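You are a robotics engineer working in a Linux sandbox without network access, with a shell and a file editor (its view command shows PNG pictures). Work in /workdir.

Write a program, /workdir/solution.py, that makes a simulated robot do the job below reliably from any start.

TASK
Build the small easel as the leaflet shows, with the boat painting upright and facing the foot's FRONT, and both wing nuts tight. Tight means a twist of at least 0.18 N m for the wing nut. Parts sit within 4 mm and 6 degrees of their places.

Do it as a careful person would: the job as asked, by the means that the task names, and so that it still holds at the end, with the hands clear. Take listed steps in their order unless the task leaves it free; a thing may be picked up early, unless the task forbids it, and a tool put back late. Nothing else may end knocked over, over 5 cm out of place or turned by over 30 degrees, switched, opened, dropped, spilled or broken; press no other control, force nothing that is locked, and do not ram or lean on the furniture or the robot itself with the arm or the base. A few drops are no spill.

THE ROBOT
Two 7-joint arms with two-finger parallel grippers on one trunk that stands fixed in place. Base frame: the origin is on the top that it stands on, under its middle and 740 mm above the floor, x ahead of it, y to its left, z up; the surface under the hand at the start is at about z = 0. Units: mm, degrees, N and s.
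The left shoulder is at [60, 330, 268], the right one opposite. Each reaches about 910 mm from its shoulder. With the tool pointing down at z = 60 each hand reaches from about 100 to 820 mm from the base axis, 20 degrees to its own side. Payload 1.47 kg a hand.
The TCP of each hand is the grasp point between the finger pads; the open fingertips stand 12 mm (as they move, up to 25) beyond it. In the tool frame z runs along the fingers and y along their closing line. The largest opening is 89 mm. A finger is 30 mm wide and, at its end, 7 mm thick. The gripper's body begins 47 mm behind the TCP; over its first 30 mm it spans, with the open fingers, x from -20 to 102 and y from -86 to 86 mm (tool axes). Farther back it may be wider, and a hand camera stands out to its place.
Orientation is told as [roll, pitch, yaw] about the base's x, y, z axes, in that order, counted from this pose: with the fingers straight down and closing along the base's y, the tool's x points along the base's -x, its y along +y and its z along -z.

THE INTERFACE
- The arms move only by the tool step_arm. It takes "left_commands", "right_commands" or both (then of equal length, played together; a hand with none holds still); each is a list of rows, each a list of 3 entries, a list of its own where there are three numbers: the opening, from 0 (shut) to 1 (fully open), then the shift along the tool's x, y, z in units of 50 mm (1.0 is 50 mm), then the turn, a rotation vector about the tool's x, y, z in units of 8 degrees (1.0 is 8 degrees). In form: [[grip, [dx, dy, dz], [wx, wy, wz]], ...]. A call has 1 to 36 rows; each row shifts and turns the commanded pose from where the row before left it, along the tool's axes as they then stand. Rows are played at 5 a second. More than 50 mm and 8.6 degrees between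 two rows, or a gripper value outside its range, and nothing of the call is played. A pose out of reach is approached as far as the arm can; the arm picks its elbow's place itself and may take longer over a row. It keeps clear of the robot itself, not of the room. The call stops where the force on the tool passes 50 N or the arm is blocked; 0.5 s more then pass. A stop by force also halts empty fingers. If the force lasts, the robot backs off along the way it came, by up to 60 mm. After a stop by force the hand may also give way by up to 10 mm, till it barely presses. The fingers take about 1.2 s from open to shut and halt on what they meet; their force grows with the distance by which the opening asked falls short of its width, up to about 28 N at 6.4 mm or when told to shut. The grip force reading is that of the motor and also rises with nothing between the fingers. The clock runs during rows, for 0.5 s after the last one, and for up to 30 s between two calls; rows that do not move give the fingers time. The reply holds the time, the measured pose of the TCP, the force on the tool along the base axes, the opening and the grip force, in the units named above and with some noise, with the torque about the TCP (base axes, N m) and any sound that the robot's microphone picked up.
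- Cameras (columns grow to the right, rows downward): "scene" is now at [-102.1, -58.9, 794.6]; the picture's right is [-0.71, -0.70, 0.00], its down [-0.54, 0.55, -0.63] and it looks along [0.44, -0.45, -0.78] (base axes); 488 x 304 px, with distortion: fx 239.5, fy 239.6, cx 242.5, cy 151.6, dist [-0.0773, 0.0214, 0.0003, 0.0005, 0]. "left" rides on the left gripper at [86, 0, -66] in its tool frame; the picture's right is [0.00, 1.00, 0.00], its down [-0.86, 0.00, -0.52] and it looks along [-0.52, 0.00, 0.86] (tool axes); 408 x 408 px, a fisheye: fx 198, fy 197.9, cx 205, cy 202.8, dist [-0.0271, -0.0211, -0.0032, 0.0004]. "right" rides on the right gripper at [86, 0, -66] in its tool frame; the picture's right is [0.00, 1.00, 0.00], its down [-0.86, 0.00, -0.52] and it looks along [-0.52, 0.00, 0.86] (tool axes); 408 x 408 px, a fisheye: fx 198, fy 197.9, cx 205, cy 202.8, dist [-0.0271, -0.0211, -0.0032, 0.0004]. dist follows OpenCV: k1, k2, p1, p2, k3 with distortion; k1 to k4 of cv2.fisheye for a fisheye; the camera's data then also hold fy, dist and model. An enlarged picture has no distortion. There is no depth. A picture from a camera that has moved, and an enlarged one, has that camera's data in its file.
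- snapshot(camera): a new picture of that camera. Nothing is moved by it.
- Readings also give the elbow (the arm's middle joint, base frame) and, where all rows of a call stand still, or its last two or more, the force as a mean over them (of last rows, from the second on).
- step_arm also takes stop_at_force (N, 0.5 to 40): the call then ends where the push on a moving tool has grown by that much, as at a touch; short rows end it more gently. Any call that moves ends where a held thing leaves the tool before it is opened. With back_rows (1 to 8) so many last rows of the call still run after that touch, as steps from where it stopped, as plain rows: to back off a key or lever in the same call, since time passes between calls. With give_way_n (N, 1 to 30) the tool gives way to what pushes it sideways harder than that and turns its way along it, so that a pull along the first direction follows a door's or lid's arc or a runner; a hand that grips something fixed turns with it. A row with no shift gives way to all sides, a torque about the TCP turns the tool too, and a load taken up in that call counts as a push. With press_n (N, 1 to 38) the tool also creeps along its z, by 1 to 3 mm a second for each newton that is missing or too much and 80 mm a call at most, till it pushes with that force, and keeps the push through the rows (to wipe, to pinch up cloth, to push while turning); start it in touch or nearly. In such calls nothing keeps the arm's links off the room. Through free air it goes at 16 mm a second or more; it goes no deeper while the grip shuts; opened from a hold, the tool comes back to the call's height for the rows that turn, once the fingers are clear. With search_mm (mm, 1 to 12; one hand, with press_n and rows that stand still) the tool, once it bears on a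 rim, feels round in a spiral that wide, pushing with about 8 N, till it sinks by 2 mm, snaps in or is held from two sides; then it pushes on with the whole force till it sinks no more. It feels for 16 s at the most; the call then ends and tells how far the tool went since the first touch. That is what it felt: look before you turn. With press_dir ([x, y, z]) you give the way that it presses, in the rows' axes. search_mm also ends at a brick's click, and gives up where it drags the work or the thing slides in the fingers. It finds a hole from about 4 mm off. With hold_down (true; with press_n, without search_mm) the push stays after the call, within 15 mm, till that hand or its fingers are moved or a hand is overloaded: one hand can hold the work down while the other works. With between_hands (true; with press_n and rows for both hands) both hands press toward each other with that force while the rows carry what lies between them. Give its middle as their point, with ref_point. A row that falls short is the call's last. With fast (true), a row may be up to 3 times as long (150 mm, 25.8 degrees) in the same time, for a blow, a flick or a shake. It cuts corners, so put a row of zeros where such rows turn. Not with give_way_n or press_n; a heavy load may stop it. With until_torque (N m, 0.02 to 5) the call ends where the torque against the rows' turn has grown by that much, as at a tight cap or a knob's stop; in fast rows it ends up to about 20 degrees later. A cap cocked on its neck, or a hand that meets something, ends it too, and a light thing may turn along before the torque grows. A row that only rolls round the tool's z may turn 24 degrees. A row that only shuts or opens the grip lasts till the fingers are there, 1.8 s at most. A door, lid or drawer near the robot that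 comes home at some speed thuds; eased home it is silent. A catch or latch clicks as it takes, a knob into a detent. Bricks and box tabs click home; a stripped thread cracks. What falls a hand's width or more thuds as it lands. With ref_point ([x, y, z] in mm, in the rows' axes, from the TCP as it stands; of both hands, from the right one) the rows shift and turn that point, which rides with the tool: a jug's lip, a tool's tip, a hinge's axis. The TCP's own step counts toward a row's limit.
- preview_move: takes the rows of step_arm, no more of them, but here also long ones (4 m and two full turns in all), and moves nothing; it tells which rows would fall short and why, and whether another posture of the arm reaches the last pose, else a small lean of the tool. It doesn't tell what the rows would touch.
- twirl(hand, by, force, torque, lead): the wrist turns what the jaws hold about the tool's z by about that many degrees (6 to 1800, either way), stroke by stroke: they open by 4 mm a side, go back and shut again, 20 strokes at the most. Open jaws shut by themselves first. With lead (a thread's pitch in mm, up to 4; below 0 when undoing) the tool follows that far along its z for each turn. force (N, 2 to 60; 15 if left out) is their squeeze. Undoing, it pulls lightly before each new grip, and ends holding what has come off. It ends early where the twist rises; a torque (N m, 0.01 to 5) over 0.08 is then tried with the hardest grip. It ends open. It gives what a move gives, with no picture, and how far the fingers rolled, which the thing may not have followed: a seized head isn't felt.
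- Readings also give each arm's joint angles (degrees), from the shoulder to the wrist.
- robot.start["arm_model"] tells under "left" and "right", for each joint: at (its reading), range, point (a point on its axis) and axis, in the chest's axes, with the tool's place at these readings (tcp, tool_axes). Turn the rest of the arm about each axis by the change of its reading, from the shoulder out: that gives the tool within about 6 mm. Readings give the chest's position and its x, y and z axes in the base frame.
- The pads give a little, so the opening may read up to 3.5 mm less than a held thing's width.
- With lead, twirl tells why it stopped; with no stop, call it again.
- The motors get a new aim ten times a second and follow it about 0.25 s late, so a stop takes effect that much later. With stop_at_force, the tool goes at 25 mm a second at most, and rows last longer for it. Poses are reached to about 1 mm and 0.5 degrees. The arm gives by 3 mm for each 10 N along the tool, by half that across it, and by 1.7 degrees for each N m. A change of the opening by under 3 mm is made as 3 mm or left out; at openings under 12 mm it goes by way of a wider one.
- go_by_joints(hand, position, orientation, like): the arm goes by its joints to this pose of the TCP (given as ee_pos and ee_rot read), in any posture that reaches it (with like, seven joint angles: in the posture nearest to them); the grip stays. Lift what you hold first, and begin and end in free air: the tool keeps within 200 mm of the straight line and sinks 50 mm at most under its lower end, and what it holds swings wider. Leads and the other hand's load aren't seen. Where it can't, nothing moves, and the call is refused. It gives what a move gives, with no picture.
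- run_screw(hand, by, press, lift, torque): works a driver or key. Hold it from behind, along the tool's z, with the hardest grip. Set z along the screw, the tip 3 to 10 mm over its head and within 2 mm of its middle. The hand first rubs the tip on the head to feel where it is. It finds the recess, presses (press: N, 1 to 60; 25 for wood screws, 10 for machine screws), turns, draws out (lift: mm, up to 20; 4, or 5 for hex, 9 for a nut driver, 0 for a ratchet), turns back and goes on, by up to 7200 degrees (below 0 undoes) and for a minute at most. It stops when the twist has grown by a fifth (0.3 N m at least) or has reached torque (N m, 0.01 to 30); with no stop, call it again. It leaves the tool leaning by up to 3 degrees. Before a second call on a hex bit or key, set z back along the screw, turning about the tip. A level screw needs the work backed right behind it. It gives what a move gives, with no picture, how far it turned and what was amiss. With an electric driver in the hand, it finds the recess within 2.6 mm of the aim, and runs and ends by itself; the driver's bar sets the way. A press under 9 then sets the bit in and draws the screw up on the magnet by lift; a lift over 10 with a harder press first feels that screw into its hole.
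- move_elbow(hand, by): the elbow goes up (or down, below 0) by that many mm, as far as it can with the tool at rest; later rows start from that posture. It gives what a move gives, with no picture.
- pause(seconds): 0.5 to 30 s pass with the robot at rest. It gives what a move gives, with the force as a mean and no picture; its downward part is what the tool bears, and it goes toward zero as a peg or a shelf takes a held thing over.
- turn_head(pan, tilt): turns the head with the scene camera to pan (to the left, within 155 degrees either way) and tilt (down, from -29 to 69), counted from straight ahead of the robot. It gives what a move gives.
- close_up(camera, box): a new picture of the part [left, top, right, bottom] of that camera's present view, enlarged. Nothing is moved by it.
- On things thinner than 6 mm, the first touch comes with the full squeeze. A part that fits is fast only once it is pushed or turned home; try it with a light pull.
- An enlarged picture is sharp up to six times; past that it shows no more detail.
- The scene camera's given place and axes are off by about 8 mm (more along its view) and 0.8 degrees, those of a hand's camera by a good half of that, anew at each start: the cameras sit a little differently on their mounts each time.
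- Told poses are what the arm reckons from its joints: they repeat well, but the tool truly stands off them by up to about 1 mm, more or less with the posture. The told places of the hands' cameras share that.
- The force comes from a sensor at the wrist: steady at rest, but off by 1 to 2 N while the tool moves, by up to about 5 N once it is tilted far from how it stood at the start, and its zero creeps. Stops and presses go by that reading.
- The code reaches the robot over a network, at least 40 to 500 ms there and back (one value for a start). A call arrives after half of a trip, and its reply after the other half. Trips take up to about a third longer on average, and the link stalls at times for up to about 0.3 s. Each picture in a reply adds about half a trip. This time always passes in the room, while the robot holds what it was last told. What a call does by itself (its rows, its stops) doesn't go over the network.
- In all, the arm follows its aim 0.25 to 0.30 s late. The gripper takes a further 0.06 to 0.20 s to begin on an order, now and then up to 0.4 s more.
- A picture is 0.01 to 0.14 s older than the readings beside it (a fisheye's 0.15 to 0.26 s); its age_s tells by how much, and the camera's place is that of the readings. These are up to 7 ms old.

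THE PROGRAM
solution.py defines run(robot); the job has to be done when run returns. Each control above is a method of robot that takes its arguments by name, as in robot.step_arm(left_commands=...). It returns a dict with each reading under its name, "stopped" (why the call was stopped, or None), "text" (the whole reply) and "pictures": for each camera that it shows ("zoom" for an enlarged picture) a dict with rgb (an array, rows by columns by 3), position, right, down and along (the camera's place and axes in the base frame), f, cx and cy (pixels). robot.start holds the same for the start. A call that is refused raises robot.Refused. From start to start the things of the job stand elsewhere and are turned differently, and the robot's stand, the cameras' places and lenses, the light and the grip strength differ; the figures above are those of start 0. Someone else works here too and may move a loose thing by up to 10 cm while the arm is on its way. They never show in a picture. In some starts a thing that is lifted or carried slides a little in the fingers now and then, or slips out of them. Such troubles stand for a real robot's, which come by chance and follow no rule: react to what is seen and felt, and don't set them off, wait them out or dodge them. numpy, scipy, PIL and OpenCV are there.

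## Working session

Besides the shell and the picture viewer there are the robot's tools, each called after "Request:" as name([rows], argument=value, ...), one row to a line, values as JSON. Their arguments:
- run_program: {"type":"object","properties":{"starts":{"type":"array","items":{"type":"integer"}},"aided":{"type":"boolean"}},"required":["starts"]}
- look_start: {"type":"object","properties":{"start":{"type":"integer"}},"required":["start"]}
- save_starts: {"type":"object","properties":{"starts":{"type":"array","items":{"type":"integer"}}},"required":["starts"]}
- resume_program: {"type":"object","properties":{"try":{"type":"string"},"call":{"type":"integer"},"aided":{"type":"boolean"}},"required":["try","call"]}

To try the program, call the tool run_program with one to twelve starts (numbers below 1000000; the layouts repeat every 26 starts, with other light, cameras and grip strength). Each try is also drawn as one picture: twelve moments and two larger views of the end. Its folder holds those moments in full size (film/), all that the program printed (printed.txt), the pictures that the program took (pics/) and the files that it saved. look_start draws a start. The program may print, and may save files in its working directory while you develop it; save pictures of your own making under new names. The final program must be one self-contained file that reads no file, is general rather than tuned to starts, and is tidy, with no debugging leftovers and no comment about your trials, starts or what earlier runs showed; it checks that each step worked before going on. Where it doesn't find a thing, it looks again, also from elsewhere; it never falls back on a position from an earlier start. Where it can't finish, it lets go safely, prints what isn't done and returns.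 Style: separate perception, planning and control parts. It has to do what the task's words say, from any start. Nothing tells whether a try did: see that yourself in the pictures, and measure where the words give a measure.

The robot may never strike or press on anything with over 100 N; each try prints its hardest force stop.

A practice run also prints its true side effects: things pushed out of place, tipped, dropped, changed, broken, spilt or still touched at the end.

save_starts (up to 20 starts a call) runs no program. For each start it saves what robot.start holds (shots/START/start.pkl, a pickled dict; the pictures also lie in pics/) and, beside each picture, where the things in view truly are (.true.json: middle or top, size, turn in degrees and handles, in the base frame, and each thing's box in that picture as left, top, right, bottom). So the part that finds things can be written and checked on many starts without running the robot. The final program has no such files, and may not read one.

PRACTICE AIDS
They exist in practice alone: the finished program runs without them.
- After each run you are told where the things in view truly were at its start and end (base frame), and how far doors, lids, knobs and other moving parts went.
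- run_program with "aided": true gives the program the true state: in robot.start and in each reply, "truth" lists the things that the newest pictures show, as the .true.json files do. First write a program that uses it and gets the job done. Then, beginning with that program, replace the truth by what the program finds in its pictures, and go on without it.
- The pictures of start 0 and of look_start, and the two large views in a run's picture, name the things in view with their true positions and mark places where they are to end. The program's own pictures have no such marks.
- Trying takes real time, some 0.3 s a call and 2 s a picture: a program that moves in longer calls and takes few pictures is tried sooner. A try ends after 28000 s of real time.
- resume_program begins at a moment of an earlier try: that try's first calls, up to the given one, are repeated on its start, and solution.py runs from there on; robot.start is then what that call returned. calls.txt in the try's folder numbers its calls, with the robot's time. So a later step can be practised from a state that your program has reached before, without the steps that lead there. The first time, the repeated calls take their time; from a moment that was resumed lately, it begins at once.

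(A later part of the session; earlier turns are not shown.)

```bash
cd /workdir/dev; cat src/g_planning.py
```

```text
# ======================================================================================
# Planning, part 2: free ways, grasps and places to look from
# ======================================================================================

TABLE = Boxes.of([box(-2000, 2000, -2000, 2000, -100, 0)])
PARKED = np.array([-25.0, -30, 0, 105, 0, 105, -25])
HOVER = 55
SWIVELS = (0, 35, -35, 65, -65)


def raised(T, height):
    return shift(z=height) @ T


def line(A, B, step=8.0):
    """Poses along the straight way between two poses."""
    distance, angle = apart(A, B)
    return np.array([between(A, B, share) for share in np.linspace(0, 1, int(max(distance / step, angle / 4)) + 2)])


def trunk_boxes(working, idle):
    """What the working arm must not meet of the robot: its own pedestal, the head's mast and the parked arm."""
    pedestals = [box(x - 22, x + 22, y - 22, y + 22, 0, z + 20) for x, y, z in (working.shoulder, idle.shoulder)]
    parked = idle.links(PARKED) + hand_boxes(WIDEST).at(idle.forward(PARKED)[0])
    return Boxes.of(pedestals + [box(-10, 10, -10, 10, 0, 900)], radius=42) + parked.at(np.eye(4), 22)


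def nearest_place(scene, kind, T):
    return min(scene.free_places(kind), key=lambda place: apart(scene.foot.pose @ place, T)[0])


@dataclass
class Transfer:
    """How to bring a thing to a target pose: the grasp, the jaws' opening round it, and the postures over both ends.

    Without an `entry` posture the thing is not lifted but pulled over the table.
    """

    thing: Thing
    target: np.ndarray
    grasp: Grasp
    opening: float
    hover: np.ndarray
    entry: np.ndarray
    cost: float


@dataclass
class Outlook:
    """A part's turn in a rehearsal: a planner for the scene as it would be then, the part's double in it, and the cost."""

    planner: 'Planner'
    double: Thing
    cost: float

    def cost_from(self, T, moved=None):
        """The cost of building the part in if it, or another thing of the scene, lay in this pose."""
        scene = self.planner.scene
        moved = moved or self.double
        before = [thing.pose for thing in scene]
        scene.move(moved, T)
        transfer = self.planner.fitting(self.double)
        for thing, earlier in zip(scene, before):
            thing.pose = earlier
        return transfer.cost if transfer else np.inf


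class Planner:
    """Plans for one arm among the things on the table."""

    SLACK = 14
    ROOM = 16
    AWKWARD = 8

    def __init__(self, chain, trunk, scene):
        self.chain, self.trunk, self.scene = chain, trunk, scene
        self.fog = Boxes.of([])
        self.known = {}
        self.shunned = []

    def expect_unknown(self, height):
        """Keep off everything up to this height, all round the arm's pedestal, for what may stand there unseen."""
        sides = [shift(*self.chain.shoulder[:2]) @ turn(Z, angle) for angle in range(0, 360, 90)]
        self.fog = Boxes.of([box(180, 2000, -2000, 2000, 0, height)] if height else []).at(sides)

    def things(self, without=()):
        """The boxes of the table, which comes first, and of the things."""
        return sum((thing.kind.shape.boxes.at(thing.pose, thing.doubt) for thing in self.scene if thing not in without), TABLE)

    def obstacles(self, without=()):
        return self.things(without) + self.fog

    def tool_room(self, tools, bulk, obstacles):
        """The room that is left round `bulk`, boxes that ride with the tool, at each of the poses."""
        return bulk.at(tools).gaps(obstacles + self.trunk).reshape(-1, len(bulk.radii)).min(1)

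    def arm_room(self, postures, obstacles):
        """The room round the arm's links in each of the postures."""
        count = len(np.atleast_2d(postures))
        return self.chain.links(postures).gaps(obstacles + self.trunk[1:]).reshape(-1, count).min(0)

    def strain(self, postures):
        """A cost that grows toward the joints' limits, the stretched arm and the folded wrist."""
        q = np.atleast_2d(postures)
        excess = [45 - self.chain.slack(q), 0.5 * (q[:, 3] - 150), 45 - q[:, 3], q[:, 5] - 105, -35 - q[:, 5],
                  0.5 * (np.abs(q[:, 4]) - 75), 0.6 * (22 - np.abs(q[:, 5])), 0.3 * np.abs(q[:, 2])]
        return (np.maximum(excess, 0) / 8).sum(0)

    def allowed(self, postures):
        q = np.atleast_2d(postures)
        return (self.chain.slack(q) > self.SLACK) & (q[:, 3] > 30) & (q[:, 3] < 177) & (q[:, 1] > -80) & (q[:, 5] < 132)

    def can_follow(self, tools, posture, obstacles):
        """The postures in which the arm follows the poses from about this one, or None if it can't."""
        q, reached = self.chain.solve(tools, np.tile(posture, (len(tools), 1)))
        steady = np.abs(np.diff(q, axis=0)).max(initial=0) < 25
        return q if reached.all() and steady and self.allowed(q).all() and self.arm_room(q, obstacles).min() > 0 else None

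    def posture_for(self, tools, obstacles):
        """The easiest posture at the first pose from which the arm can follow all of them, and its strain."""
        for swivel in SWIVELS:
            options, reached = self.chain.postures(tools[0], swivel)
            ways = [self.can_follow(tools, posture, obstacles) for posture in options[reached]]
            ways = [(q[0], self.strain(q).max()) for q in ways if q is not None]
            if ways or not (swivel or reached.any()):
                break
        return min(ways, key=lambda way: way[1], default=(None, np.inf))

    def escape(self, tool, bulk, obstacles, posture=None):
        """The end of a short straight way out into free room, or None."""
        here = self.tool_room(tool, bulk, obstacles)[0]
        if here >= self.ROOM:
            return tool
        inward = unit((self.chain.shoulder - tool[:3, 3]) * [1, 1, 0])
        sideways = [unit(Z * rise + side) for rise in (0.7, 0.1) for side in ring(1, 0, count=12)]
        for direction in [Z, -tool[:3, 2], unit(Z + inward)] + sideways:
            tools = np.array([pose(direction * length) @ tool for length in range(0, 260, 5)])
            room = self.tool_room(tools, bulk, obstacles)
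            free = np.argmax(room >= self.ROOM)
            if free and room[:free].min() > min(here - 0.5, 1.5):
                if posture is None or self.can_follow(tools[:free + 1], posture, TABLE) is not None:
                    return tools[free]
        return None

    def _waypoints(self, posture):
        """Postures with the tool higher up, nearer to the shoulder or farther off, and to either side."""
        tool = self.chain.forward(posture)[0][0]
        reach = (tool[:3, 3] - self.chain.shoulder) * [1, 1, 0]
        steps = [*itertools.product((50, 110, 180, 260, 340), (0, 0.15, 0.35, -0.4), [0]),
                 *itertools.product((0, 120, 240), (0.03, 0.2), (-110, 110))]
        tools = np.array([pose(Z * rise - share * reach + aside * np.cross(Z, unit(reach))) @ tool for rise, share, aside in steps])
        q, ok = self.chain.solve(tools, np.tile(posture, (len(tools), 1)))
        return q[ok & self.allowed(q)]

    def route(self, start, goal, bulk, obstacles):
        """Postures by way of which the arm gets from one posture to another, or None."""
        nodes = np.vstack([start, goal, *map(self._waypoints, (start, goal, (start + goal) / 2))])
        tools = self.chain.forward(nodes)[0]
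        places = tools[:, :3, 3]
        lengths = np.linalg.norm(nodes[:, None] - nodes, axis=2) + 0.3 * np.linalg.norm(places[:, None] - places, axis=2) + 15
        ends_room = self.tool_room(tools[:2], bulk, obstacles)

        def wanted(points):
            away = np.linalg.norm(points[:, None] - places[:2], axis=2)
            return np.minimum(np.minimum(ends_room - 1, 6) + 0.15 * away, self.ROOM).min(1)

        def free(a, b):
            count = int(np.abs(nodes[a] - nodes[b]) @ [12, 12, 6, 8, 4, 5, 2.5] / 22) + 3
            q = np.linspace(nodes[a], nodes[b], count)
            passed = self.chain.forward(q)[0]
            return ((self.tool_room(passed, bulk, obstacles) >= wanted(passed[:, :3, 3])).all()
                    and self.arm_room(q, obstacles).min() > min(0, self.arm_room(start, obstacles)[0] - 1))

        cramped = self.tool_room(tools, bulk, obstacles) < wanted(places)
        lengths[cramped] = lengths[:, cramped] = np.inf
        checked = set()
        for _ in range(600):
            total, before = dijkstra(lengths, indices=0, return_predecessors=True)
            if not np.isfinite(total[1]):
                break
            path = [1]
            while path[0]:
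                path.insert(0, before[path[0]])
            for a, b in sorted(zip(path, path[1:]), key=min):
                if (a, b) not in checked and not free(a, b):
                    lengths[a, b] = lengths[b, a] = np.inf
                    lengths[[a, b]] += 3
                    break
                checked.add((a, b))
            else:
                return nodes[path[1:]]
        return None

    def way(self, start, goal, bulk, obstacles):
        """A whole way between two postures: a pose to leave by, postures to pass, and the last pose; or None."""
        ends = []
        for posture in (start, goal):
            tool = self.chain.forward(posture)[0][0]
            clear = self.escape(tool, bulk, obstacles, posture)
            clear = tool if clear is None else clear
            ends.append((tool, clear, self.chain.solve(clear, posture)[0][0]))
        postures = self.route(ends[0][2], ends[1][2], bulk, obstacles)
        return None if postures is None else (ends[0][1], postures, ends[1][0])

    def _once(self, method, tool, obstacles, *more):
        """The method's result for this tool pose among these obstacles, worked out only once."""
        key = method.__name__, (tool.round(2) + 0).tobytes(), hash(obstacles.frames.tobytes() + obstacles.radii.tobytes())
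            self.known[key] = method(tool, obstacles, *more)

    def picking(self, tool, obstacles, width):
        """The jaws' opening, the posture over the thing and a cost for taking hold in this pose; None if it won't do."""
        if tool[2, 2] > -0.4 or abs(tool[2, 1]) > 0.35:
            return None
        if self.tool_room(tool, hand_boxes(width), obstacles)[0] < 0.5:
            return None
        way = line(raised(tool, HOVER), tool)
        for narrowness, spare in enumerate((22, 14, 9, 6)):
            opening = min(width + spare, WIDEST)
            if self.tool_room(way, hand_boxes(opening), obstacles[1:]).min() > min(spare / 4, 3):
                posture, strain = self.posture_for(way, obstacles)
                return None if posture is None else (opening, posture, strain + narrowness)
        return None

    def placing(self, tool, obstacles, width, kind, target):
        """The posture over the target and a cost for letting go in this pose; None if it won't do."""
        opened = hand_boxes(min(width + 8, WIDEST))
        if self.tool_room(tool, opened, obstacles)[0] < 0.3:
            return None
        for_good = min(apart(self.scene.foot.pose @ place, target)[0] for place in kind.places) < 5
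        if not for_good:
            way = line(raised(tool, HOVER), tool)
        else:
            above = raised(tool, kind.travel)
            way = np.vstack([line(kind.waiting(target) @ inverse(target) @ tool, above), line(above, tool)])
        room = self.tool_room(way, hand_boxes(width), obstacles[1:]).min()
        posture, strain = self.posture_for(way, obstacles) if room > 0.3 else (None, 0)
        bulk = hand_boxes(width) + kind.shape.boxes.at(inverse(tool) @ target)
        if (posture is None or self.escape(tool, opened, obstacles + kind.shape.boxes.at(target)) is None
                or self.escape(way[0], bulk, obstacles, posture) is None):
            return None
        if kind is NUT and for_good:
            strain += abs(posture[6] + 90 * self.chain.roll_sense(posture)) / 15
        return posture, strain + max(0, 4 - room) / 4

    def wariness(self, tool):
        """A cost for tool poses that have led to trouble before."""
        return 3 * sum(distance < 6 and angle < 6 for distance, angle in (apart(tool, T) for T in self.shunned))

    def picks(self, thing, grasps, obstacles):
        """The grasps by which the thing can be taken, the better ones first, each with what `picking` tells."""
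        for grasp in sorted(grasps, key=lambda grasp: grasp.cost):
            tool = thing.pose @ grasp.tool
            pick = self._once(self.picking, tool, obstacles, grasp.width)
            if pick:
                yield grasp, pick[0], pick[1], pick[2] + self.wariness(tool)

    def placings(self, kind, grasp, targets, obstacles):
        """The targets at which a thing can be let go from this grasp, each with what `placing` tells."""
        for target in targets:
            tool = target @ grasp.tool
            place = self._once(self.placing, tool, obstacles, grasp.width, kind, target)
            if place:
                yield target, place[0], place[1] + self.wariness(tool)

    def transfer(self, thing, targets, grasps):
        """The best way to bring the thing to one of the target poses, or None."""
        obstacles = self.obstacles([thing])
        best = None
        for grasp, opening, hover, taking in self.picks(thing, grasps, obstacles):
            if best and grasp.cost >= best.cost - 0.3:
                break
            if not best or grasp.cost + taking < best.cost:
                for target, entry, letting_go in self.placings(thing.kind, grasp, targets, obstacles):
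                    cost = grasp.cost + taking + letting_go + np.abs(hover - entry).max() / 300
                    if not best or cost < best.cost:
                        best = Transfer(thing, target, grasp, opening, hover, entry, cost)
        return best

    def targets(self, kind):
        turns = [turn(Z, angle) for angle in range(0, 360, 20)] if kind is NUT else kind.twins
        return [self.scene.foot.pose @ place @ T for place in self.scene.free_places(kind) for T in turns]

    def fitting(self, thing):
        """The best way to build the thing in from where it lies, or None."""
        return self.transfer(thing, self.targets(thing.kind), thing.kind.grasps)

    def passable(self, transfer):
        """Whether there is a way for the arm between the transfer's ends, with the thing in hand."""
        thing, grasp = transfer.thing, transfer.grasp
        bulk = hand_boxes(grasp.width) + thing.kind.shape.boxes.at(inverse(grasp.tool))
        return self.way(transfer.hover, transfer.entry, bulk, self.obstacles([thing])) is not None

    def next_fitting(self, kind):
        """The best way to build in any loose part of this kind, or None."""
        for _ in range(6):
            best = min(filter(None, map(self.fitting, self.scene.loose(kind))), key=lambda transfer: transfer.cost, default=None)
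            if best is None or self.passable(best):
                return best
            self.shunned.append(best.target @ best.grasp.tool)
        return None

    def rehearse(self):
        """Go through the remaining steps in thought; returns an outlook for each part, in their order."""
        outlooks = {}
        scene = self.scene.copy()
        for kind in scene.steps_left():
            planner = Planner(self.chain, self.trunk, scene)
            transfer = planner.next_fitting(kind)
            double = transfer.thing if transfer else min(scene.loose(kind), key=lambda thing: np.linalg.norm(thing.middle - self.chain.shoulder))
            outlooks[self.scene[scene.index(double)]] = Outlook(planner, double, transfer.cost if transfer else np.inf)
            place = nearest_place(scene, kind, transfer.target if transfer else double.pose)
            built = Thing(kind, scene.foot.pose @ place, 0.5, place)
            scene = Scene(built if thing is double else replace(thing) for thing in scene)
        return outlooks

    def free_spots(self, thing, reserved):
        """Poses in which the thing would lie clear of the others and of the finished easel, the handiest first."""
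        kind, shoulder = thing.kind, self.chain.shoulder
        standing = np.vstack([apply(other.pose, other.kind.shape.corners) for other in self.scene] + [shoulder, shoulder * [1, -1, 1]])
        borders = ConvexHull(standing[:, :2]).equations
        grid = np.array(list(itertools.product(np.arange(100, 800, 25.0), np.arange(-900, 400, 25.0))))
        reach = np.linalg.norm(grid - shoulder[:2], axis=1)
        turns = range(0, 360 // min(len(kind.twins), 2), 20) if kind is not CUP else [0]
        lying = np.array([kind.resting(0, 0, yaw) for yaw in turns])
        spots = np.array([shift(*place) @ lying for place in grid[(reach > 240) & (reach < 700)]]).reshape(-1, 4, 4)
        bounds = np.c_[kind.shape.corners.min(0), kind.shape.corners.max(0)]
        corners = spots[:, :2, :3] @ box_corners(bounds).T + spots[:, :2, 3:]
        spots = spots[(borders[:, :2] @ corners + borders[:, 2:]).max((1, 2)) < 0]
        easel = sum((part.shape.boxes.at(self.scene.foot.pose @ part.places, 15) for part in (LEDGE, UPRIGHT)), self.trunk)
        room = Boxes.of([bounds]).at(spots).gaps(self.obstacles([thing])[1:] + easel + reserved, 50)
        middles = spots[:, :3, :3] @ kind.shape.middle + spots[:, :3, 3]
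        effort = (np.linalg.norm(middles - thing.middle, axis=1) / 4 - 3 * room
                  + np.abs(np.linalg.norm(middles - shoulder, axis=1) - 540) / 3)
        order = np.argsort(effort)
        spots = spots[order[room[order] > 12]]
        return [*spots[:12], *spots[12::max(len(spots) // 60, 1)]]

    def carrying(self, thing, outlook, cost, reserved=Boxes.of([])):
        """A way to carry the thing to where building it in costs less than `cost`, or None.

        A wing nut that lies on its side is stood up on the head rail, where the hand can come from the side.
        """
        kind, later = thing.kind, outlook.planner
        grasps = [pick[0] for pick in itertools.islice(self.picks(thing, kind.grasps + kind.carries, self.obstacles([thing])), 30)]
        targets, obstacles = later.targets(kind), later.obstacles([outlook.double])
        if not any(grasp.cost + effort < cost for grasp in kind.grasps for _, _, effort in later.placings(kind, grasp, targets, obstacles)):
            return None
        if kind is NUT and thing.pose[2, 2] < 0.7:
            vacant = later.scene.steps_left() == self.scene.steps_left()
            spots = [rail.pose @ shift(x, 0, 12) @ turn(Z, yaw) for rail in self.scene.built(HEAD_RAIL) if vacant
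                     for x, yaw in ((0, 0), (0, 30), (0, -30), (30, 60), (30, 120), (-30, 60), (-30, 120))]
        else:
            spots = self.free_spots(thing, reserved) if grasps else []
        best = None
        for spot in spots:
            onward = outlook.cost_from(spot)
            transfer = self.transfer(thing, [spot @ twin for twin in kind.twins], grasps) if onward < cost else None
            if transfer and self.passable(transfer):
                best, cost = transfer, onward - 1
                if cost < 2:
                    break
        return best

    def pulls(self, thing, lengths):
        """The ways to pull the thing over the table toward the robot, straight or in a bow."""
        group = self.scene.with_riders(thing)
        obstacles = self.obstacles(group)
        inward = unit((self.chain.shoulder - thing.middle) * [1, 1, 0])
        for grasp, opening, hover, effort in itertools.islice(self.picks(thing, thing.kind.pulls, self.obstacles([thing])), 8):
            tool = thing.pose @ grasp.tool
            bulk = sum((other.kind.shape.boxes.at(inverse(tool) @ other.pose) for other in group), hand_boxes(opening))
            room = min(self.tool_room(tool, bulk, obstacles[1:])[0] - 0.5, 8)
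            ahead = inward if grasp.closes else unit(-tool[:3, 2] * [1, 1, 0])
            slants, bend = ((0, 35, -35, 65, -65), 0.4) if grasp.closes else ((0, 14, -14), 0.18)
            for slant, curl in itertools.product(slants, (0, bend, -bend)):
                for length in lengths:
                    step = apply(turn(Z, slant + curl * length / 2), ahead) * length
                    moved = pose(thing.middle + step) @ turn(Z, curl * length) @ pose(-thing.middle)
                    way = line(tool, moved @ tool, 15)
                    if unit(step) @ inward < 0.3 or self.tool_room(way, bulk, obstacles[1:]).min() < room:
                        break
                    if self.can_follow(way, hover, obstacles) is not None:
                        cost = grasp.cost + effort + length / 60 + 0.7 * bool(slant) + 0.7 * bool(curl)
                        yield Transfer(thing, moved @ thing.pose, grasp, opening, hover, None, cost)

    def pulling(self, thing, outlook):
        """The best pull after which a far part can be built in, or at least be lifted; or None."""
        obstacles = self.obstacles([thing])
        best, least = None, outlook.cost - 3
        for pull in sorted(self.pulls(thing, range(30, 220, 30)), key=lambda pull: pull.cost):
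            if pull.cost / 2 > least - 0.5:
                break
            picks = self.picks(replace(thing, pose=pull.target), thing.kind.grasps + thing.kind.carries, obstacles)
            lifting = min((grasp.cost + effort for grasp, _, _, effort in itertools.islice(picks, 4)), default=np.inf)
            cost = min(outlook.cost_from(pull.target), self.AWKWARD + lifting) + pull.cost / 2
            if cost < least:
                best, least = pull, cost
        return best

    def pulling_easel(self, outlook):
        """A short pull on the easel's foot that brings a part's place within reach, or None."""
        pulls = sorted(self.pulls(self.scene.foot, [40]), key=lambda pull: pull.cost)[:30]
        costs = [outlook.cost_from(pull.target, outlook.planner.scene.foot) + pull.cost / 4 for pull in pulls]
        return pulls[np.argmin(costs)] if min(costs, default=np.inf) < outlook.cost else None

    def detour(self, thing, outlooks):
        """The next move that helps a part which could hardly be built in from where it lies, or None."""
        outlook = outlooks[thing]
        transfer = self.carrying(thing, outlook, outlook.cost - 3) or self.pulling(thing, outlook)
        if transfer or not thing.kind.pulls or outlook.planner.pulling(outlook.double, outlook):
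            return transfer
        pull = Planner(self.chain, self.trunk, Scene(other for other in self.scene if other is thing or other not in outlooks)).pulling(thing, outlook)
        if pull:
            moving = hand_boxes(pull.opening).at(pull.grasp.tool) + thing.kind.shape.boxes
            lane = moving.at(line(thing.pose, pull.target, 20), 10)
            for other in outlooks:
                if other is not thing and other.kind.shape.boxes.at(other.pose).gaps(lane).min() < 0:
                    return self.carrying(other, outlooks[other], 2 * self.AWKWARD, lane)
        return None

    def preparation(self):
        """The next move that has to come before the next step, for its sake or a later one's; or None."""
        outlooks = self.rehearse()
        hindered = (thing for thing, outlook in outlooks.items() if outlook.cost > self.AWKWARD)
        transfer = next(filter(None, (self.detour(thing, outlooks) for thing in hindered)), None)
        first = next(iter(outlooks.values()))
        return transfer or (self.pulling_easel(first) if first.cost == np.inf else None)

    def stations(self, target, distance, slants, bulk, bearings=range(0, 360, 30)):
        """Postures from which the hand's camera has the target in plain sight, the easiest first.

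        A slant is the angle between the line of sight and the vertical; above 0 the tool leans further than the camera.
        """
        obstacles = self.obstacles()
        eyes = np.array([pose(target) @ turn(Z, way) @ pose(axes=TOOL_DOWN) @ turn(Y, 31 - slant)
                         @ pose(axes=CAMERA[:3, :3]) @ shift(z=-distance) for slant in slants for way in bearings])
        tools = eyes @ inverse(CAMERA)
        near = target + unit(eyes[:, :3, 3] - target) * 75
        good = (self.tool_room(tools, bulk, obstacles) > self.ROOM) & (capsules(eyes[:, :3, 3], near, 4).gaps(self.things()) > 0)
        if not good.any():
            return np.zeros((0, 7))
        q, reached = self.chain.postures(tools[good])
        q = q[reached]
        if len(q):
            q = q[self.allowed(q) & (self.arm_room(q, obstacles) > 5)]
        return q[np.argsort(self.strain(q), kind='stable')]
```

```bash
cd /workdir/dev; cat src/h_control.py src/i_worker.py src/j_job.py
```

```text
# ======================================================================================
# Control, part 1: one arm, its jaws and its camera
# ======================================================================================

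class Setback(Exception):
    """A move or a step did not go as it should."""


class Arm:
    ROWS_A_CALL = 36

    def __init__(self, robot, hand):
        self.robot, self.hand = robot, hand
        self.readings = robot.start
        self.chain = Chain(robot.start, hand)
        self.lens = View(robot.start['pictures'][hand])
        self.mount = np.eye(4)
        self.grip = 1.0
        self.at_rest = True
        self.aim = self.tool

    def _read(self, name):
        return np.array(self.readings[f'{self.hand}_{name}'], float)

    @property
    def tool(self):
        return pose(self._read('ee_pos'), Rotation.from_euler('xyz', self._read('ee_rot'), degrees=True).as_matrix() @ TOOL_DOWN)

    @property
    def posture(self):
        return self._read('joint angles')

    @property
    def opening(self):
        return float(self._read('gripper_width'))

    @property
    def force(self):
        return self._read('contact_force')

    @property
    def torque(self):
        return self._read('ft_torque')

    def _move(self, control, **arguments):
        """Returns why the move was stopped, or None."""
        self.readings = control(**arguments)
        self.at_rest = False
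        return self.readings['stopped']

    def rest(self):
        if not self.at_rest:
            self.readings = self.robot.pause(seconds=0.5)
            self.at_rest = True

    def row(self, motion=np.eye(4)):
        return [self.grip, (motion[:3, 3] / 50).tolist(), (rotation_vector(motion) / 8).tolist()]

    def play(self, rows, **options):
        for first in range(0, len(rows), self.ROWS_A_CALL):
            stopped = self._move(self.robot.step_arm, **{f'{self.hand}_commands': rows[first:first + self.ROWS_A_CALL]}, **options)
            if stopped:
                return stopped
        return None

    def follow(self, poses, **options):
        """Lead the tool through the poses. The rows start from the pose last aimed at, which is finer than the arm's steps."""
        poses = [self.aim] + list(poses)
        stopped = self.play([self.row(inverse(a) @ b) for a, b in zip(poses, poses[1:])], **options)
        self.aim = poses[-1]
        if stopped:
            way = np.vstack([line(a, b, 0.2) for a, b in zip(poses, poses[1:])])
            misses = np.linalg.norm((way - self.tool)[:, :3] * [30, 30, 30, 1], axis=(1, 2))
            self.aim = way[misses.argmin()] if misses.min() < 1.5 else self.tool
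        return stopped

    def glide(self, goal, step=20.0, **options):
        """Move the tool in a straight line, `step` mm a row at most."""
        distance, angle = apart(self.aim, goal)
        count = int(max(distance / step, angle / 6)) + 1
        return self.follow([between(self.aim, goal, (k + 1) / count) for k in range(count)], **options)

    def hold_at(self, goal):
        """Bring the tool to rest at a nearby pose in free air, as closely as the arm can."""
        for _ in range(3):
            if self.glide(goal, step=10):
                raise Setback('the hand met something')
            self.rest()
            distance, angle = apart(self.tool, goal)
            if distance < 1.0 and angle < 0.6:
                return
            print('resync', round(distance, 2), round(angle, 2))  # DEV
            self.aim = self.tool
        if distance > 2.5 or angle > 1.5:
            raise Setback('the arm falls short of its aim')

    def swing(self, posture):
        """Go by the joints, in pieces short enough for the way to be the planned one."""
        start = self.posture
        pieces = int(np.max(np.abs(posture - start) / [35, 30, 35, 35, 60, 50, 100])) + 1
        for first, last in itertools.pairwise(np.linspace(start, posture, pieces + 1)):
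            tools = self.chain.forward(np.linspace(first, last, int(np.abs(last - first).max() / 2.5) + 2))[0]
            angles = Rotation.from_matrix(tools[-1, :3, :3] @ TOOL_DOWN).as_euler('xyz', degrees=True)
            before, self.aim = self.aim, tools[-1]
            try:
                stopped = self._move(self.robot.go_by_joints, hand=self.hand, position=tools[-1, :3, 3].tolist(),
                                     orientation=angles.tolist(), like=last.tolist())
            except self.robot.Refused:
                print('REFUSED', first.round(), last.round())  # DEV
                self.aim = before
                stopped = self.follow(tools[1:])
            if stopped:
                self.aim = self.tool
                raise Setback(f'the arm was stopped on its way: {stopped}')

    def jaws(self, opening):
        self.grip = float(np.clip(opening / WIDEST, 0, 1))
        self.play([self.row()])

    def _view(self, picture):
        return View(picture, self.mount, [(hand_shape(round(self.opening)), self.tool)])

    def snapshot(self):
        self.rest()
        return self._view(self.robot.snapshot(camera=self.hand)['pictures'][self.hand])

    def close_up(self, points, margin=8):
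        """An enlarged picture of the part of the view where the points lie."""
        self.rest()
        pixels = self.lens.pixels(apply(inverse(self.tool @ CAMERA @ self.mount), points))
        pixels = np.clip(pixels, 30, self.lens.size - 30)
        half = np.clip(np.ptp(pixels, axis=0).max() / 2 + margin, 30, 140)
        middle = np.clip((pixels.min(0) + pixels.max(0)) / 2, half + 8, self.lens.size - half - 8)
        frame = np.r_[middle - half, middle + half].round().astype(int).tolist()
        return self._view(self.robot.close_up(camera=self.hand, box=frame)['pictures']['zoom'])


# ======================================================================================
# Control, part 2: getting about, looking, taking and putting down
# ======================================================================================

class Worker:
    """The working arm, with what it knows of the things on the table."""

    def __init__(self, robot):
        self.arm, self.idle = Arm(robot, 'right'), Arm(robot, 'left')
        self.scene = Scene()
        self.planner = Planner(self.arm.chain, trunk_boxes(self.arm.chain, self.idle.chain), self.scene)
        self.held = None
        self.hold = None

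    @property
    def bulk(self):
        hand = hand_boxes(round(self.arm.opening))
        return hand + self.held.kind.shape.boxes.at(inverse(self.hold.tool)) if self.held else hand

    # ---- getting about

    def travel(self, posture):
        arm = self.arm
        way = self.planner.way(arm.posture, posture, self.bulk, self.planner.obstacles([self.held]))
        if way is None:
            raise Setback('there is no free way for the arm')
        departure, postures, arrival = way
        self.glide(departure)
        for posture in postures:
            arm.swing(posture)
            self.check_hold()
        self.glide(arrival)

    def glide(self, goal, **options):
        distance, angle = apart(self.arm.aim, goal)
        stopped = self.arm.glide(goal, **options) if distance > 1.5 or angle > 1 else None
        self.check_hold()
        if stopped:
            raise Setback(f'the hand was stopped: {stopped}')

    def visit(self, target, distance, slants, **choice):
        """Go where the camera sees the target; tells whether there is such a place."""
        postures = self.planner.stations(target, distance, slants, self.bulk, **choice)
        if not len(postures):
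            return False
        effort = self.planner.strain(postures) + np.abs(postures - self.arm.posture).max(1) / 40
        self.travel(postures[effort.argmin()])
        return True

    # ---- looking

    def pictures(self, *spots, wide=True):
        """A wide picture, and a close-up of each set of points."""
        views = [self.arm.snapshot()] if wide else []
        views += [self.arm.close_up(points) for points in spots]
        for view in views if self.held else ():
            view.blockers.append((self.held.kind.shape, self.arm.tool @ inverse(self.hold.tool)))
        return views

    def calibrate(self):
        foot = self.scene.foot
        groups = []
        for slant, distance, count in ((31, 230, 4), (0, 230, 1), (52, 260, 2)):
            for sector in np.arange(count) * 360 / count:
                if self.visit(foot.middle, distance, [slant], bearings=sector + np.linspace(0, 200 / count, 5)):
                    groups.append(self.pictures(apply(foot.pose, FOOT.shape.corners), wide=False))
        found = calibrate(FOOT.shape, foot.pose, groups)
        if found is None:
            raise Setback('the camera could not be checked against the foot')
        self.arm.mount, foot.pose = found
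        foot.doubt = 0.5

    def sight(self, thing, around, wide=True):
        """Measure a loose thing from where the hand is; tells whether it is where it was thought to be."""
        near = thing.kind.shape.edges[:, :3]
        near = apply(thing.pose, near)
        near = near[np.linalg.norm(near - around, axis=1) < 100]
        views = self.pictures(near, wide=wide)
        far = 2 + 1.5 * thing.doubt
        size = np.linalg.norm(np.ptp(thing.kind.shape.corners, axis=0))
        fit = fit_shape(thing.kind.shape, thing.pose, views, [far, far, 0.5, 0.15, 0.15, 100 * far / size], others=self.scene.around(thing))
        note('sight', thing, fit, views)  # DEV
        if fit.support < 0.5:
            return False
        self.scene.move(thing, fit.pose)
        thing.doubt = min(thing.doubt, 1.0)
        return True

    def measure_hold(self):
        """Measure how the held thing sits between the fingers, and whether it has slid."""
        shape = self.held.kind.shape
        self.arm.rest()
        tool = self.arm.tool
        points = apply(inverse(self.hold.tool), shape.edges[:, :3])
        view = self.arm.close_up(apply(tool, points[points[:, 0] > min(10, points[:, 0].max() - 30)]), margin=20)
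        guess, pivot = tool @ inverse(self.hold.tool), tool @ shift(z=fingertip_depth(self.hold.width) - 6)
        pivot = pivot @ turn(Y, np.degrees(np.arctan2(-tool[2, 0], -tool[2, 2])))
        fits = [fit_shape(shape, guess, [view], spread, pivot) for spread in
                ([0.6, 0.5, 0.6, 0.3, 0.4, 0.3], [0.7, 0.6, 5, 0.4, 4, 0.3], [6, 0.7, 6, 0.5, 6, 0.5])]
        print('   ', [(round(float(f.support), 2), round(float(f.merit), 3), pose_twist(inverse(pivot) @ f.pose @ inverse(guess) @ pivot)[::2].round(1).tolist()) for f in fits])  # DEV
        fit = fits[np.argmax([fit.merit - margin for fit, margin in zip(fits, (0, 0.04, 0.1))])]
        self.held.pose = guess  # DEV
        note('hold' if fit is fits[0] else 'SLID', self.held, fit, [view], pivot)  # DEV
        if fit.support < 0.45:
            raise Setback(f'the {self.held.kind.name} does not sit in the fingers as it should')
        self.held.pose, self.hold = fit.pose, replace(self.hold, tool=inverse(fit.pose) @ tool)

    # ---- taking and putting down

    def check_hold(self):
        if self.held:
            self.held.pose = self.arm.tool @ inverse(self.hold.tool)
            if not -4 < self.arm.opening - self.hold.width < 2.5:
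                raise Setback(f'the {self.held.kind.name} is not between the fingers')

    def reach_round(self, transfer):
        """Take a last look at the thing, and lower the open fingers round it."""
        arm, thing, grasp = self.arm, transfer.thing, transfer.grasp
        planned = thing.pose @ grasp.tool
        self.travel(transfer.hover)
        arm.jaws(transfer.opening + 10)
        if not self.sight(thing, planned[:3, 3]):
            raise Setback(f'the {thing.kind.name} is not where it was')
        tool = level(thing.pose, thing.kind) @ grasp.tool
        if max(apart(tool, planned)) > 10:
            raise Setback(f'the {thing.kind.name} has moved')
        arm.jaws(transfer.opening)
        arm.hold_at(raised(tool, 30))
        if arm.glide(tool, stop_at_force=6):
            note('touch', arm.tool[2, 3] - tool[2, 3], arm.force)  # DEV
            if arm.tool[2, 3] > tool[2, 3] + 2.5:
                raise Setback(f'the fingers met something over the {thing.kind.name}')
        if not self.sight(thing, tool[:3, 3], wide=False):
            raise Setback(f'the {thing.kind.name} has gone from between the fingers')

    def close_on(self, thing, grasp):
        arm = self.arm
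        arm.jaws(0)
        arm.rest()
        grip = inverse(thing.pose) @ arm.tool
        centred = grip @ shift(y=(inverse(grip) @ grasp.tool)[1, 3])
        self.held, self.hold = thing, replace(grasp, tool=pose(centred[:3, 3], grasp.tool[:3, :3]))
        note('closed', arm.opening, arm.force, pose_twist(inverse(grasp.tool) @ grip))  # DEV
        self.check_hold()

    def take(self, transfer):
        self.reach_round(transfer)
        self.close_on(transfer.thing, transfer.grasp)
        self.glide(raised(self.arm.aim, 45), step=12)

    def withdraw(self):
        clear = self.planner.escape(self.arm.aim, self.bulk, self.planner.obstacles([self.held]), self.arm.posture)
        self.glide(self.arm.aim @ shift(z=-40) if clear is None else clear, stop_at_force=4)

    def release(self, spare=8):
        """Open the fingers and draw the hand back."""
        self.arm.jaws(self.hold.width + spare)
        self.held = self.hold = None
        self.withdraw()

    def put_down(self, target):
        arm, thing = self.arm, self.held
        tool = target @ self.hold.tool
        arm.hold_at(raised(tool, 14))
        arm.glide(raised(tool, -4), step=3, stop_at_force=4)
        arm.rest()
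        self.check_hold()
        note('put', pose_twist(inverse(target) @ thing.pose), arm.force)  # DEV
        if arm.tool[2, 3] > tool[2, 3] + 6:
            raise Setback(f'something lies where the {thing.kind.name} was to go')
        thing.pose, thing.doubt = target, 1.5
        self.release()

    def pull(self, transfer):
        arm, thing, grasp = self.arm, transfer.thing, transfer.grasp
        self.reach_round(transfer)
        if grasp.closes:
            arm.jaws(0)
        stopped = arm.glide(transfer.target @ grasp.tool, step=6, stop_at_force=20)
        arm.rest()
        note('pulled', stopped, arm.force, arm.opening)  # DEV
        slack = 0 if grasp.closes else 5 * unit(grasp.tool[:3, 2] * [1, 1, 0])
        self.scene.move(thing, level(arm.aim @ inverse(grasp.tool) @ pose(np.zeros(3) + slack), thing.kind))
        arm.jaws(transfer.opening)
        self.glide(raised(arm.aim, HOVER) if grasp.closes else pose(thing.pose[:3, :3] @ slack) @ raised(arm.aim, HOVER))
        thing.doubt = 8.0
        if not self.sight(thing, arm.tool[:3, 3]):
            raise Setback(f'the {thing.kind.name} did not come along')

    def move(self, transfer):
        """Bring a thing to another place on the table."""
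        note('move', transfer.thing.kind.name, transfer.entry is None, transfer.cost, transfer.hover.round())  # DEV
        if transfer.entry is None:
            self.pull(transfer)
        else:
            self.take(transfer)
            self.travel(transfer.entry)
            self.measure_hold()
            self.put_down(transfer.target)


def level(T, kind):
    """The nearest pose in which a thing of this kind lies flat, with its middle kept."""
    rests = [rest @ twin for rest in kind.rests for twin in kind.twins]
    up = max((rest[2, :3] for rest in rests), key=lambda axis: axis @ T[2, :3])
    middle = pose(apply(T, kind.shape.middle))
    return middle @ turn(np.degrees(np.cross(T[:3, :3] @ up, Z))) @ inverse(middle) @ T


# ======================================================================================
# The job: the leaflet's steps
# ======================================================================================

class Builder(Worker):
    """Puts the easel together, part by part."""

    def sockets(self, kind, place):
        """The built things that a part goes onto, each with the point of it that the part meets first."""
        if kind in (RAIL, UPRIGHT):
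            points = along_x((-SPAN, SPAN), 55, 28) if kind is RAIL else [place[:3, 3] + 22 * Z]
            return [(self.scene.foot, np.array(points))]
        if kind in (PAINTING, CUP):
            ledge, = self.scene.built(LEDGE)
            points = along_x((-SPAN, SPAN), -3, 12) if kind is PAINTING else [(place[0, 3], -3, 12)]
            return [(ledge, np.array(points))]
        return [(upright, np.array([(0, 0, 222)])) for upright in self.scene.built(UPRIGHT)
                if kind is not NUT or upright.place[0, 3] == place[0, 3]]

    def aim(self, place, target):
        """Look at the sockets from both sides, the part in hand, and tell the pose that the part is to take."""
        arm, kind = self.arm, self.held.kind
        sockets = self.sockets(kind, place)
        turned = pose(axes=(inverse(self.scene.foot.pose) @ target)[:3, :3])
        entry = kind.waiting(target) @ self.hold.tool
        obstacles = self.planner.obstacles([self.held])
        views = []
        for side in (1, -1):
            for offset in ASIDE[kind]:
                aside = raised(entry, 10) @ shift(y=side * offset)
                way = line(arm.tool, aside)
                if (self.planner.tool_room(way, self.bulk, obstacles).min() > 3
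                        and self.planner.can_follow(way, arm.posture, obstacles) is not None):
                    self.glide(aside)
                    spots = [apply(host.pose, point) + box_corners(box(-20, 20, -20, 20, -20, 14))
                             for host, points in sockets for point in points]
                    views += self.pictures(*spots, wide=False)
                    break
        self.glide(entry)
        for host, points in sockets:
            pivot = pose(apply(host.pose, points).mean(0))
            shape = SOCKET_SHAPES.get(host.kind, host.kind.shape)
            fit = fit_shape(shape, host.pose, views, [2.5, 2.5, 1, 0.3, 0.3, 0.8], pivot, self.scene.around(host, self.held))
            note('socket', host, fit, views, pivot, shape)  # DEV
            if fit.support < 0.4:
                raise Setback(f'the {host.kind.name} is not where it was')
            host.pose = fit.pose
        seen = np.vstack([apply(host.pose, points) for host, points in sockets])
        meant = np.vstack([apply(np.eye(4) if host.place is None else host.place, points) for host, points in sockets])
        if len(seen) == 2:
            yaw = bearing(seen[1] - seen[0]) - bearing(meant[1] - meant[0])
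        else:
            yaw = bearing((sockets[0][0] if kind is not NUT else self.scene.foot).pose[:3, 0])
        frame = pose(seen.mean(0)) @ turn(Z, yaw) @ pose(-meant.mean(0))
        return frame @ place @ turned

    def prepare(self):
        """Move whatever lies awkwardly for the steps to come."""
        for _ in range(8):
            transfer = self.planner.preparation()
            if transfer is None:
                break
            self.move(transfer)

    def build_in(self, kind):
        transfer = self.planner.next_fitting(kind)
        if transfer is None or transfer.cost > Planner.AWKWARD:
            self.prepare()
            transfer = self.planner.next_fitting(kind)
        if transfer is None:
            raise Setback(f'the arm has no way to fit the {kind.name}')
        thing, place = transfer.thing, nearest_place(self.scene, kind, transfer.target)
        note('plan', kind.name, transfer.grasp.cost, transfer.cost, transfer.opening, transfer.hover.round(), transfer.entry.round())  # DEV
        self.take(transfer)
        self.travel(transfer.entry)
        target = self.aim(place, transfer.target)
        self.measure_hold()
        self.lower(target)
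        thing.pose, thing.place, thing.doubt = target, place, 0.5
        if kind is NUT:
            self.run_down(thing)
            self.tighten(thing)
        self.release(42 if kind is NUT else 8)

    def lower(self, target):
        """Lower the held part onto its seat; where it lands on a rim instead, feel round in a spiral."""
        arm, kind = self.arm, self.held.kind
        across = unit(arm.tool[:3, 1] * [1, 1, 0])
        height = kind.travel + 4
        for k in range(16):
            ahead, aside = np.sqrt(k) * np.array([np.cos(2.4 * k), np.sin(2.4 * k)]) * kind.play
            tried = pose(ahead * np.cross(across, Z) + aside * across) @ target @ turn(Z, 0.3 * ((k + 1) % 3 - 1))
            seat = tried @ self.hold.tool
            if not k:
                self.glide(raised(seat, kind.travel + 22))
            arm.hold_at(raised(seat, height))
            stopped = arm.glide(raised(seat, -4), step=5, stop_at_force=6)
            arm.rest()
            self.check_hold()
            left = arm.tool[2, 3] - seat[2, 3]
            note('down', pose_twist(inverse(target) @ self.held.pose), arm.force, arm.torque, bool(stopped))  # DEV
            if left < min(4, kind.travel / 2):
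                self.measure_hold()
                return
            height = left + 4
            self.glide(raised(arm.aim, 4))
        raise Setback(f'the {kind.name} does not go down into its place')

    def run_down(self, nut):
        """Turn the held nut down its stud, half a turn at a time, until it bears on the head rail."""
        arm = self.arm
        axis = pose(apply(arm.aim, inverse(self.hold.tool)[:3, 3] * [1, 0, 1]))
        start = pose(axis[:3, 3], TOOL_DOWN) @ turn(Z, bearing(-X) - bearing(arm.aim[:3, 0])) @ shift(z=-NUT.grasps[0].tool[2, 3] - 0.8)
        for stroke in range(1, 21):
            way = [axis @ turn(Z, -angle) @ inverse(axis) @ arm.aim for angle in np.linspace(0, 180, 24)[1:]]
            stopped = arm.follow(way, press_n=3, until_torque=0.07)
            note('stroke', arm.tool[2, 3] - start[2, 3], arm.force, arm.torque, arm.posture[6], stopped)  # DEV
            if stopped:
                return
            arm.jaws(46)
            arm.aim = raised(arm.aim, arm.tool[2, 3] - arm.aim[2, 3])
            arm.follow([raised(start, -min(PITCH / 2 * stroke, 5)) @ turn(Z, angle) for angle in range(180, -1, -20)])
            arm.jaws(0)
            self.check_hold()
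        raise Setback('the wing nut does not run down its stud')

    def tighten(self, nut):
        """Turn the held nut on in small steps, pressing down so that the easel stays put, until the twist is enough."""
        arm = self.arm
        arm.aim = arm.tool
        arm.play([arm.row()] * 6, press_n=10)
        for _ in range(24):
            arm.follow([arm.aim @ turn(Z, 2.5)])
            arm.rest()
            note('tighten', arm.force, arm.torque, arm.posture[6], arm.opening)  # DEV
            if arm.torque[2] > 0.3:
                break
        arm.aim = raised(arm.aim, arm.tool[2, 3] - arm.aim[2, 3] - 0.3 * arm.force[2])
        self.glide(raised(arm.aim, 3))
        nut.pose = raised(arm.tool @ inverse(NUT.grasps[0].tool), 0)


PITCH = 1.0
ASIDE = {RAIL: (60, 40, 25), UPRIGHT: (40, 25), LEDGE: (85, 60, 40), PAINTING: (40, 25), CLAMP: (85, 60, 40),
         HEAD_RAIL: (75, 55, 35), NUT: (40, 25), CUP: (40, 25, 15)}
SOCKET_SHAPES = {UPRIGHT: make_upright().shape.drop_edges(lambda x, y, z: z < 160)}
```

```bash
cd /workdir/dev; cat aid.py x8.py x4.py ed.py layouts.py; cat util.py; ls ../runs | tail -20; ps aux | grep python | head
```

```text
NAMES={'canvas clamp':CLAMP,'canvas holder':HOLDER,'dipper cup':CUP,'easel foot':FOOT,'easel ledge':LEDGE,'easel upright':UPRIGHT,'head rail':HEAD_RAIL,'leaflet':LEAFLET,'notched back rail':RAIL,'small boat painting':PAINTING,'wing nut':NUT}
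def things_of(tr):
    out=[]
    for t in tr:
        k=NAMES.get(t['name'])
        if k is None: continue
        x,y,z=t['centre']
        if k is LEAFLET: out.append(Thing(k,shift(x,y)@turn(Z,t['yaw']),5)); continue
        T=k.resting(x,y,t['yaw'],1 if (k is NUT and t['tilt']>45) else 0)
        if k is PAINTING: T=raised(T,8)
        out.append(Thing(k,T,1.5))
    return out
np.set_printoptions(precision=2,suppress=True,linewidth=170)
_n=[0]
def draw(view,items,k=1.5,others=()):
    im=cv2.resize(view.rgb,None,fx=k,fy=k,interpolation=cv2.INTER_CUBIC)
    for sh,T in items:
        sc=EdgeScan(view,sh,T,T,2,others)
        if sc.count:
            for p,o in zip(sc.pixels,sc.outline): cv2.circle(im,tuple(np.round((p*k+(k-1)/2)*8).astype(int)),7,(0,255,0) if o else (0,128,255),-1,cv2.LINE_AA,3)
    return im
KINDS=[FOOT,RAIL,UPRIGHT,LEDGE,PAINTING,CLAMP,HEAD_RAIL,NUT,CUP,HOLDER,LEAFLET]
DUMP=False; RESUME=None; _B=[None]; _calls=[0]
class Spy:
    def __init__(s,r): s._r=r; s.start=r.start; s.Refused=r.Refused
    def __getattr__(s,k):
        f=getattr(s._r,k)
        def g(**a):
            try: return f(**a)
            finally: _calls[0]+=1
        return g
def checkpoint():
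    import pickle
    b=_B[0]
    if b is None: return
    d=dict(things=[(KINDS.index(t.kind),t.pose,t.doubt,None if t.place is None else [i for i,P in enumerate(t.kind.places) if P is t.place][0]) for t in b.scene],
      mount=b.arm.mount,grip=b.arm.grip,held=None if b.held is None else b.scene.index(b.held),hold=None if b.hold is None else vars(b.hold),
      extra={k:v for k,v in vars(b).items() if isinstance(v,(np.ndarray,float,int))},table=getattr(b.planner,'table',None),lens={k:v for k,v in b.arm.lens.picture.items() if k!='rgb'})
    with open('ck.pkl','ab') as f: pickle.dump((_calls[0],d),f)
def restore(robot,d):
    robot.start['pictures']={'right':dict(d['lens'],rgb=np.zeros((408,408,3),np.uint8)),'left':dict(d['lens'],rgb=np.zeros((408,408,3),np.uint8))}
    b=Builder(robot); _B[0]=b
    b.scene+=[Thing(KINDS[k],T,dd,None if p is None else KINDS[k].places[p]) for k,T,dd,p in d['things']]
    b.arm.mount,b.arm.grip=d['mount'],d['grip']; vars(b).update(d['extra'])
    if d['table'] is not None: b.planner.table=d['table']
    if d['held'] is not None: b.held,b.hold=b.scene[d['held']],Grasp(**d['hold'])
    return b
def note(tag,*a):
    checkpoint(); print(f'[{_calls[0]}]',end=' ')
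    if len(a)>1 and isinstance(a[1],Fit):
        th,fit,views=a[:3]; P=a[3] if len(a)>3 else pose(th.middle); sh=a[4] if len(a)>4 else th.kind.shape
        _n[0]+=1
        print(f'{tag}#{_n[0]}',th.kind.name,'sup %.2f n %d'%(fit.support,fit.points),pose_twist(inverse(P)@fit.pose@inverse(th.pose)@P),flush=True)
        if tag in('hold','SLID') and DUMP:
            for t in _B[0].arm.readings.get('truth',[]):
                if NAMES.get(t['name']) is th.kind and np.linalg.norm(t['centre']-th.middle)<20: print('    truth-fit',(t['centre']-apply(fit.pose,th.kind.shape.middle))@P[:3,:3])
        if DUMP:
            import pickle; pickle.dump(dict(kind=KINDS.index(th.kind),guess=th.pose,fit=fit.pose,pivot=P,views=[(v.picture,v.mount,v.blockers[0][1] if v.blockers else None) for v in views],opening=_B[0].arm.opening),open(f'n{_n[0]:03d}_{tag}.pkl','wb'))
        ims=[draw(v,[(sh,fit.pose)]) for v in views[:4]]
        if ims: cv2.imwrite(f'n{_n[0]:03d}_{tag}.jpg',np.hstack(ims)[:,:,::-1])
    else: print(tag,*[round(float(x),2) if isinstance(x,(float,np.floating)) else x for x in a],flush=True)
def aided_setup(robot):
    """both arms up, left parked, things from the truth"""
    robot=Spy(robot)
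    if RESUME:
        import pickle,base64; _calls[0],d=pickle.loads(base64.b64decode(RESUME)); return restore(robot,d)
    b=_B[0]=Builder(robot); L=Arm(robot,'left'); tr={}
    def add(r):
        for t in r.get('truth',[]): tr[(t['name'],round(t['centre'][0]/10),round(t['centre'][1]/10))]=t
    add(robot.start)
    L.glide(raised(L.tool,50)); L.swing(PARKED)
    b.arm.readings=L.readings; b.arm.glide(raised(b.arm.tool,50))
    b.arm.swing(b.arm.chain.postures(pose((400,-250,380),TOOL_DOWN)@turn(Z,180))[0][0,0])
    add(robot.snapshot(camera='right')); add(robot.snapshot(camera='scene')); add(robot.snapshot(camera='left'))
    b.scene+=things_of(tr.values()); print(len(b.scene),'things')
    return b
def run(robot):
    import pickle
    b=Builder(robot); arm=b.arm; L=b.idle; tr={}; out=dict(inner=[],outer=[],close=[])
    def add(r):
        for t in r.get('truth',[]): tr[(t['name'],round(t['centre'][0]/10),round(t['centre'][1]/10))]=t
    def keep(v): return (v.picture,v.blockers[0][1])
    L.glide(raised(L.tool,60)); L.swing(PARKED); arm.glide(raised(arm.tool,40))
    b.planner.expect_unknown(275)
    for name,r,slant,bs in(('inner',450,-12,(-70,-35,0,35,65)),('outer',620,0,(58,33,8,-17,-42))):
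        for a in bs:
            target=(arm.chain.shoulder+apply(turn(Z,a),r*X))*[1,1,0]
            ok=b.visit(target,500 if name=='inner' else 450,[slant],bearings=180+a+np.array([0,-20,20]))
            if ok: out[name].append(keep(arm.snapshot())); add(arm.readings)
            else: print('no',name,a)
    things=things_of(tr.values()); print(len(things))
    for t in sorted(things,key=lambda t:bearing(t.middle-arm.chain.shoulder)):
        if t.kind is HOLDER: continue
        if not b.visit(t.middle*[1,1,0],460,(-20,0,15)): print('no',t.kind.name); continue
        vs=b.pictures(apply(t.pose,t.kind.shape.corners)+0,wide=True) if t.kind is not LEAFLET else b.pictures()
        out['close'].append((KINDS.index(t.kind),t.pose,[keep(v) for v in vs]))
    b.planner.expect_unknown(0); b.scene+=things; b.calibrate()
    out['mount']=arm.mount; out['things']=[(KINDS.index(t.kind),t.pose) for t in things]; out['truth']=list(tr.values())
    pickle.dump(out,open('survey.pkl','wb'))
DUMP=True
def run(robot):
    b=aided_setup(robot); a=b.arm
    if not RESUME: b.calibrate(); b.prepare()
    for kind in b.scene.steps_left():
        b.build_in(kind); note("done")
def sub(f,a,b,n=1):
    f='/workdir/dev/'+f; s=open(f).read(); assert a in s,(f,a); open(f,'w').write(s.replace(a,b,n))
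def cut(f,a,b,new):
    f='/workdir/dev/'+f; s=open(f).read(); i=s.index(a); j=s.index(b,i) if b else len(s); open(f,'w').write(s[:i]+new+s[j:])
A,B,C,D,E,F,G,H,I,J='src/a_geometry.py src/b_shapes.py src/c_catalogue.py src/d_vision.py src/e_search.py src/f_kinematics.py src/g_planning.py src/h_control.py src/i_worker.py src/j_job.py'.split()
import json,pickle,sys,glob
import numpy as np, cv2
def truth(s):
    th={}
    for c in ['scene','left','right']:
        for t in json.load(open(f'/workdir/shots/{s}/pics/000_{c}.true.json'))['things']:
            th[(t['name'],tuple(t['centre']))]=t
    return [th[k] for k in sorted(th)]
if __name__=='__main__':
  tiles=[]
  for s in range(26):
    im=np.full((390,330,3),255,np.uint8)
    P=lambda x,y:(int(130-y*0.22*1.0-20),int(300-x*0.22))
    P=lambda x,y:(int(90-y*0.25),int(300-x*0.25))
    cv2.putText(im,str(s),(5,20),0,0.6,(0,0,0),1)
    for y in(330,-330):
        cv2.circle(im,P(60,y),18,(0,0,0),1)
    for t in truth(s):
        c=np.array(t['centre'][:2]);a=np.radians(t['yaw']);sz=t['size']
        l,w=sz[0],sz[1]
        if t['tilt']==90: w=sz[2]
        u=np.array([np.cos(a),np.sin(a)]);v=np.array([-u[1],u[0]])
        pts=np.array([P(*(c+i*l/2*u+j*w/2*v)) for i,j in[(1,1),(1,-1),(-1,-1),(-1,1)]])
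        col={'easel foot':(0,0,255),'easel upright':(0,160,0),'easel ledge':(255,0,0),'head rail':(0,160,255),'canvas clamp':(255,0,255),'notched back rail':(160,160,0),'leaflet':(128,128,128)}.get(t['name'],(0,0,0))
        cv2.polylines(im,[pts],True,col,1,cv2.LINE_AA)
        if t['name'] in('easel foot','small boat painting','leaflet'): cv2.line(im,P(*c),P(*(c-v*w*.5-v*30)),col,1)
        if t['tilt'] not in (0,) and t['name']!='easel upright': cv2.circle(im,P(*c),2,(0,0,255),-1)
    tiles.append(im[60:330])
    cv2.putText(tiles[-1],str(s),(5,20),0,0.6,(0,0,0),1)
    print(s,[(t['name'][:12],t['tilt']) for t in truth(s) if t['tilt']!=0 and t['name']!='easel upright'],len(truth(s)), [t['size'] for t in truth(s) if t['name'] in('easel foot','small boat painting','easel ledge')],set(t['name'] for t in truth(s))-set(t['name'] for t in truth(0)))
  while len(tiles)%6: tiles.append(tiles[0]*0)
  cv2.imwrite('/workdir/dev/lay.png',np.vstack([np.hstack(tiles[i:i+6]) for i in range(0,len(tiles),6)]))
import json,cv2,numpy as np,glob,os,sys
np.set_printoptions(precision=2,suppress=True,linewidth=170)
def load(run,i):
    f=glob.glob(f'/workdir/runs/{run}*/pics/{i:03d}_*.png')[0] if isinstance(i,int) else glob.glob(f'/workdir/runs/{run}*/pics/{i}.png')[0]
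    d=json.load(open(f[:-4]+'.json'))
    d={k:(np.array(v) if isinstance(v,list) else v) for k,v in d.items()}
    d['rgb']=cv2.imread(f)[:,:,::-1].copy(); return d
def grid(ims,cols):
    H=max(i.shape[0] for i in ims);W=max(i.shape[1] for i in ims)
    ims=[cv2.copyMakeBorder(i,0,H-i.shape[0],0,W-i.shape[1],0) for i in ims]
    while len(ims)%cols: ims.append(ims[0]*0)
    return np.vstack([np.hstack(ims[i:i+cols]) for i in range(0,len(ims),cols)])
def save(f,im): cv2.imwrite('/workdir/dev/'+f,np.ascontiguousarray(im[:,:,::-1]))
023_start15
024_start12
025_start2
026_start2
027_start2
028_start2
029_start2
030_start2
031_start2
032_start2
033_start2
034_start2
035_start2
036_start2
037_start2
038_start2
039_start0
040_start6
041_start0
041_start8
agent     5247  0.0  0.0   4320  2664 ?        S    19:54   0:00 grep python
```

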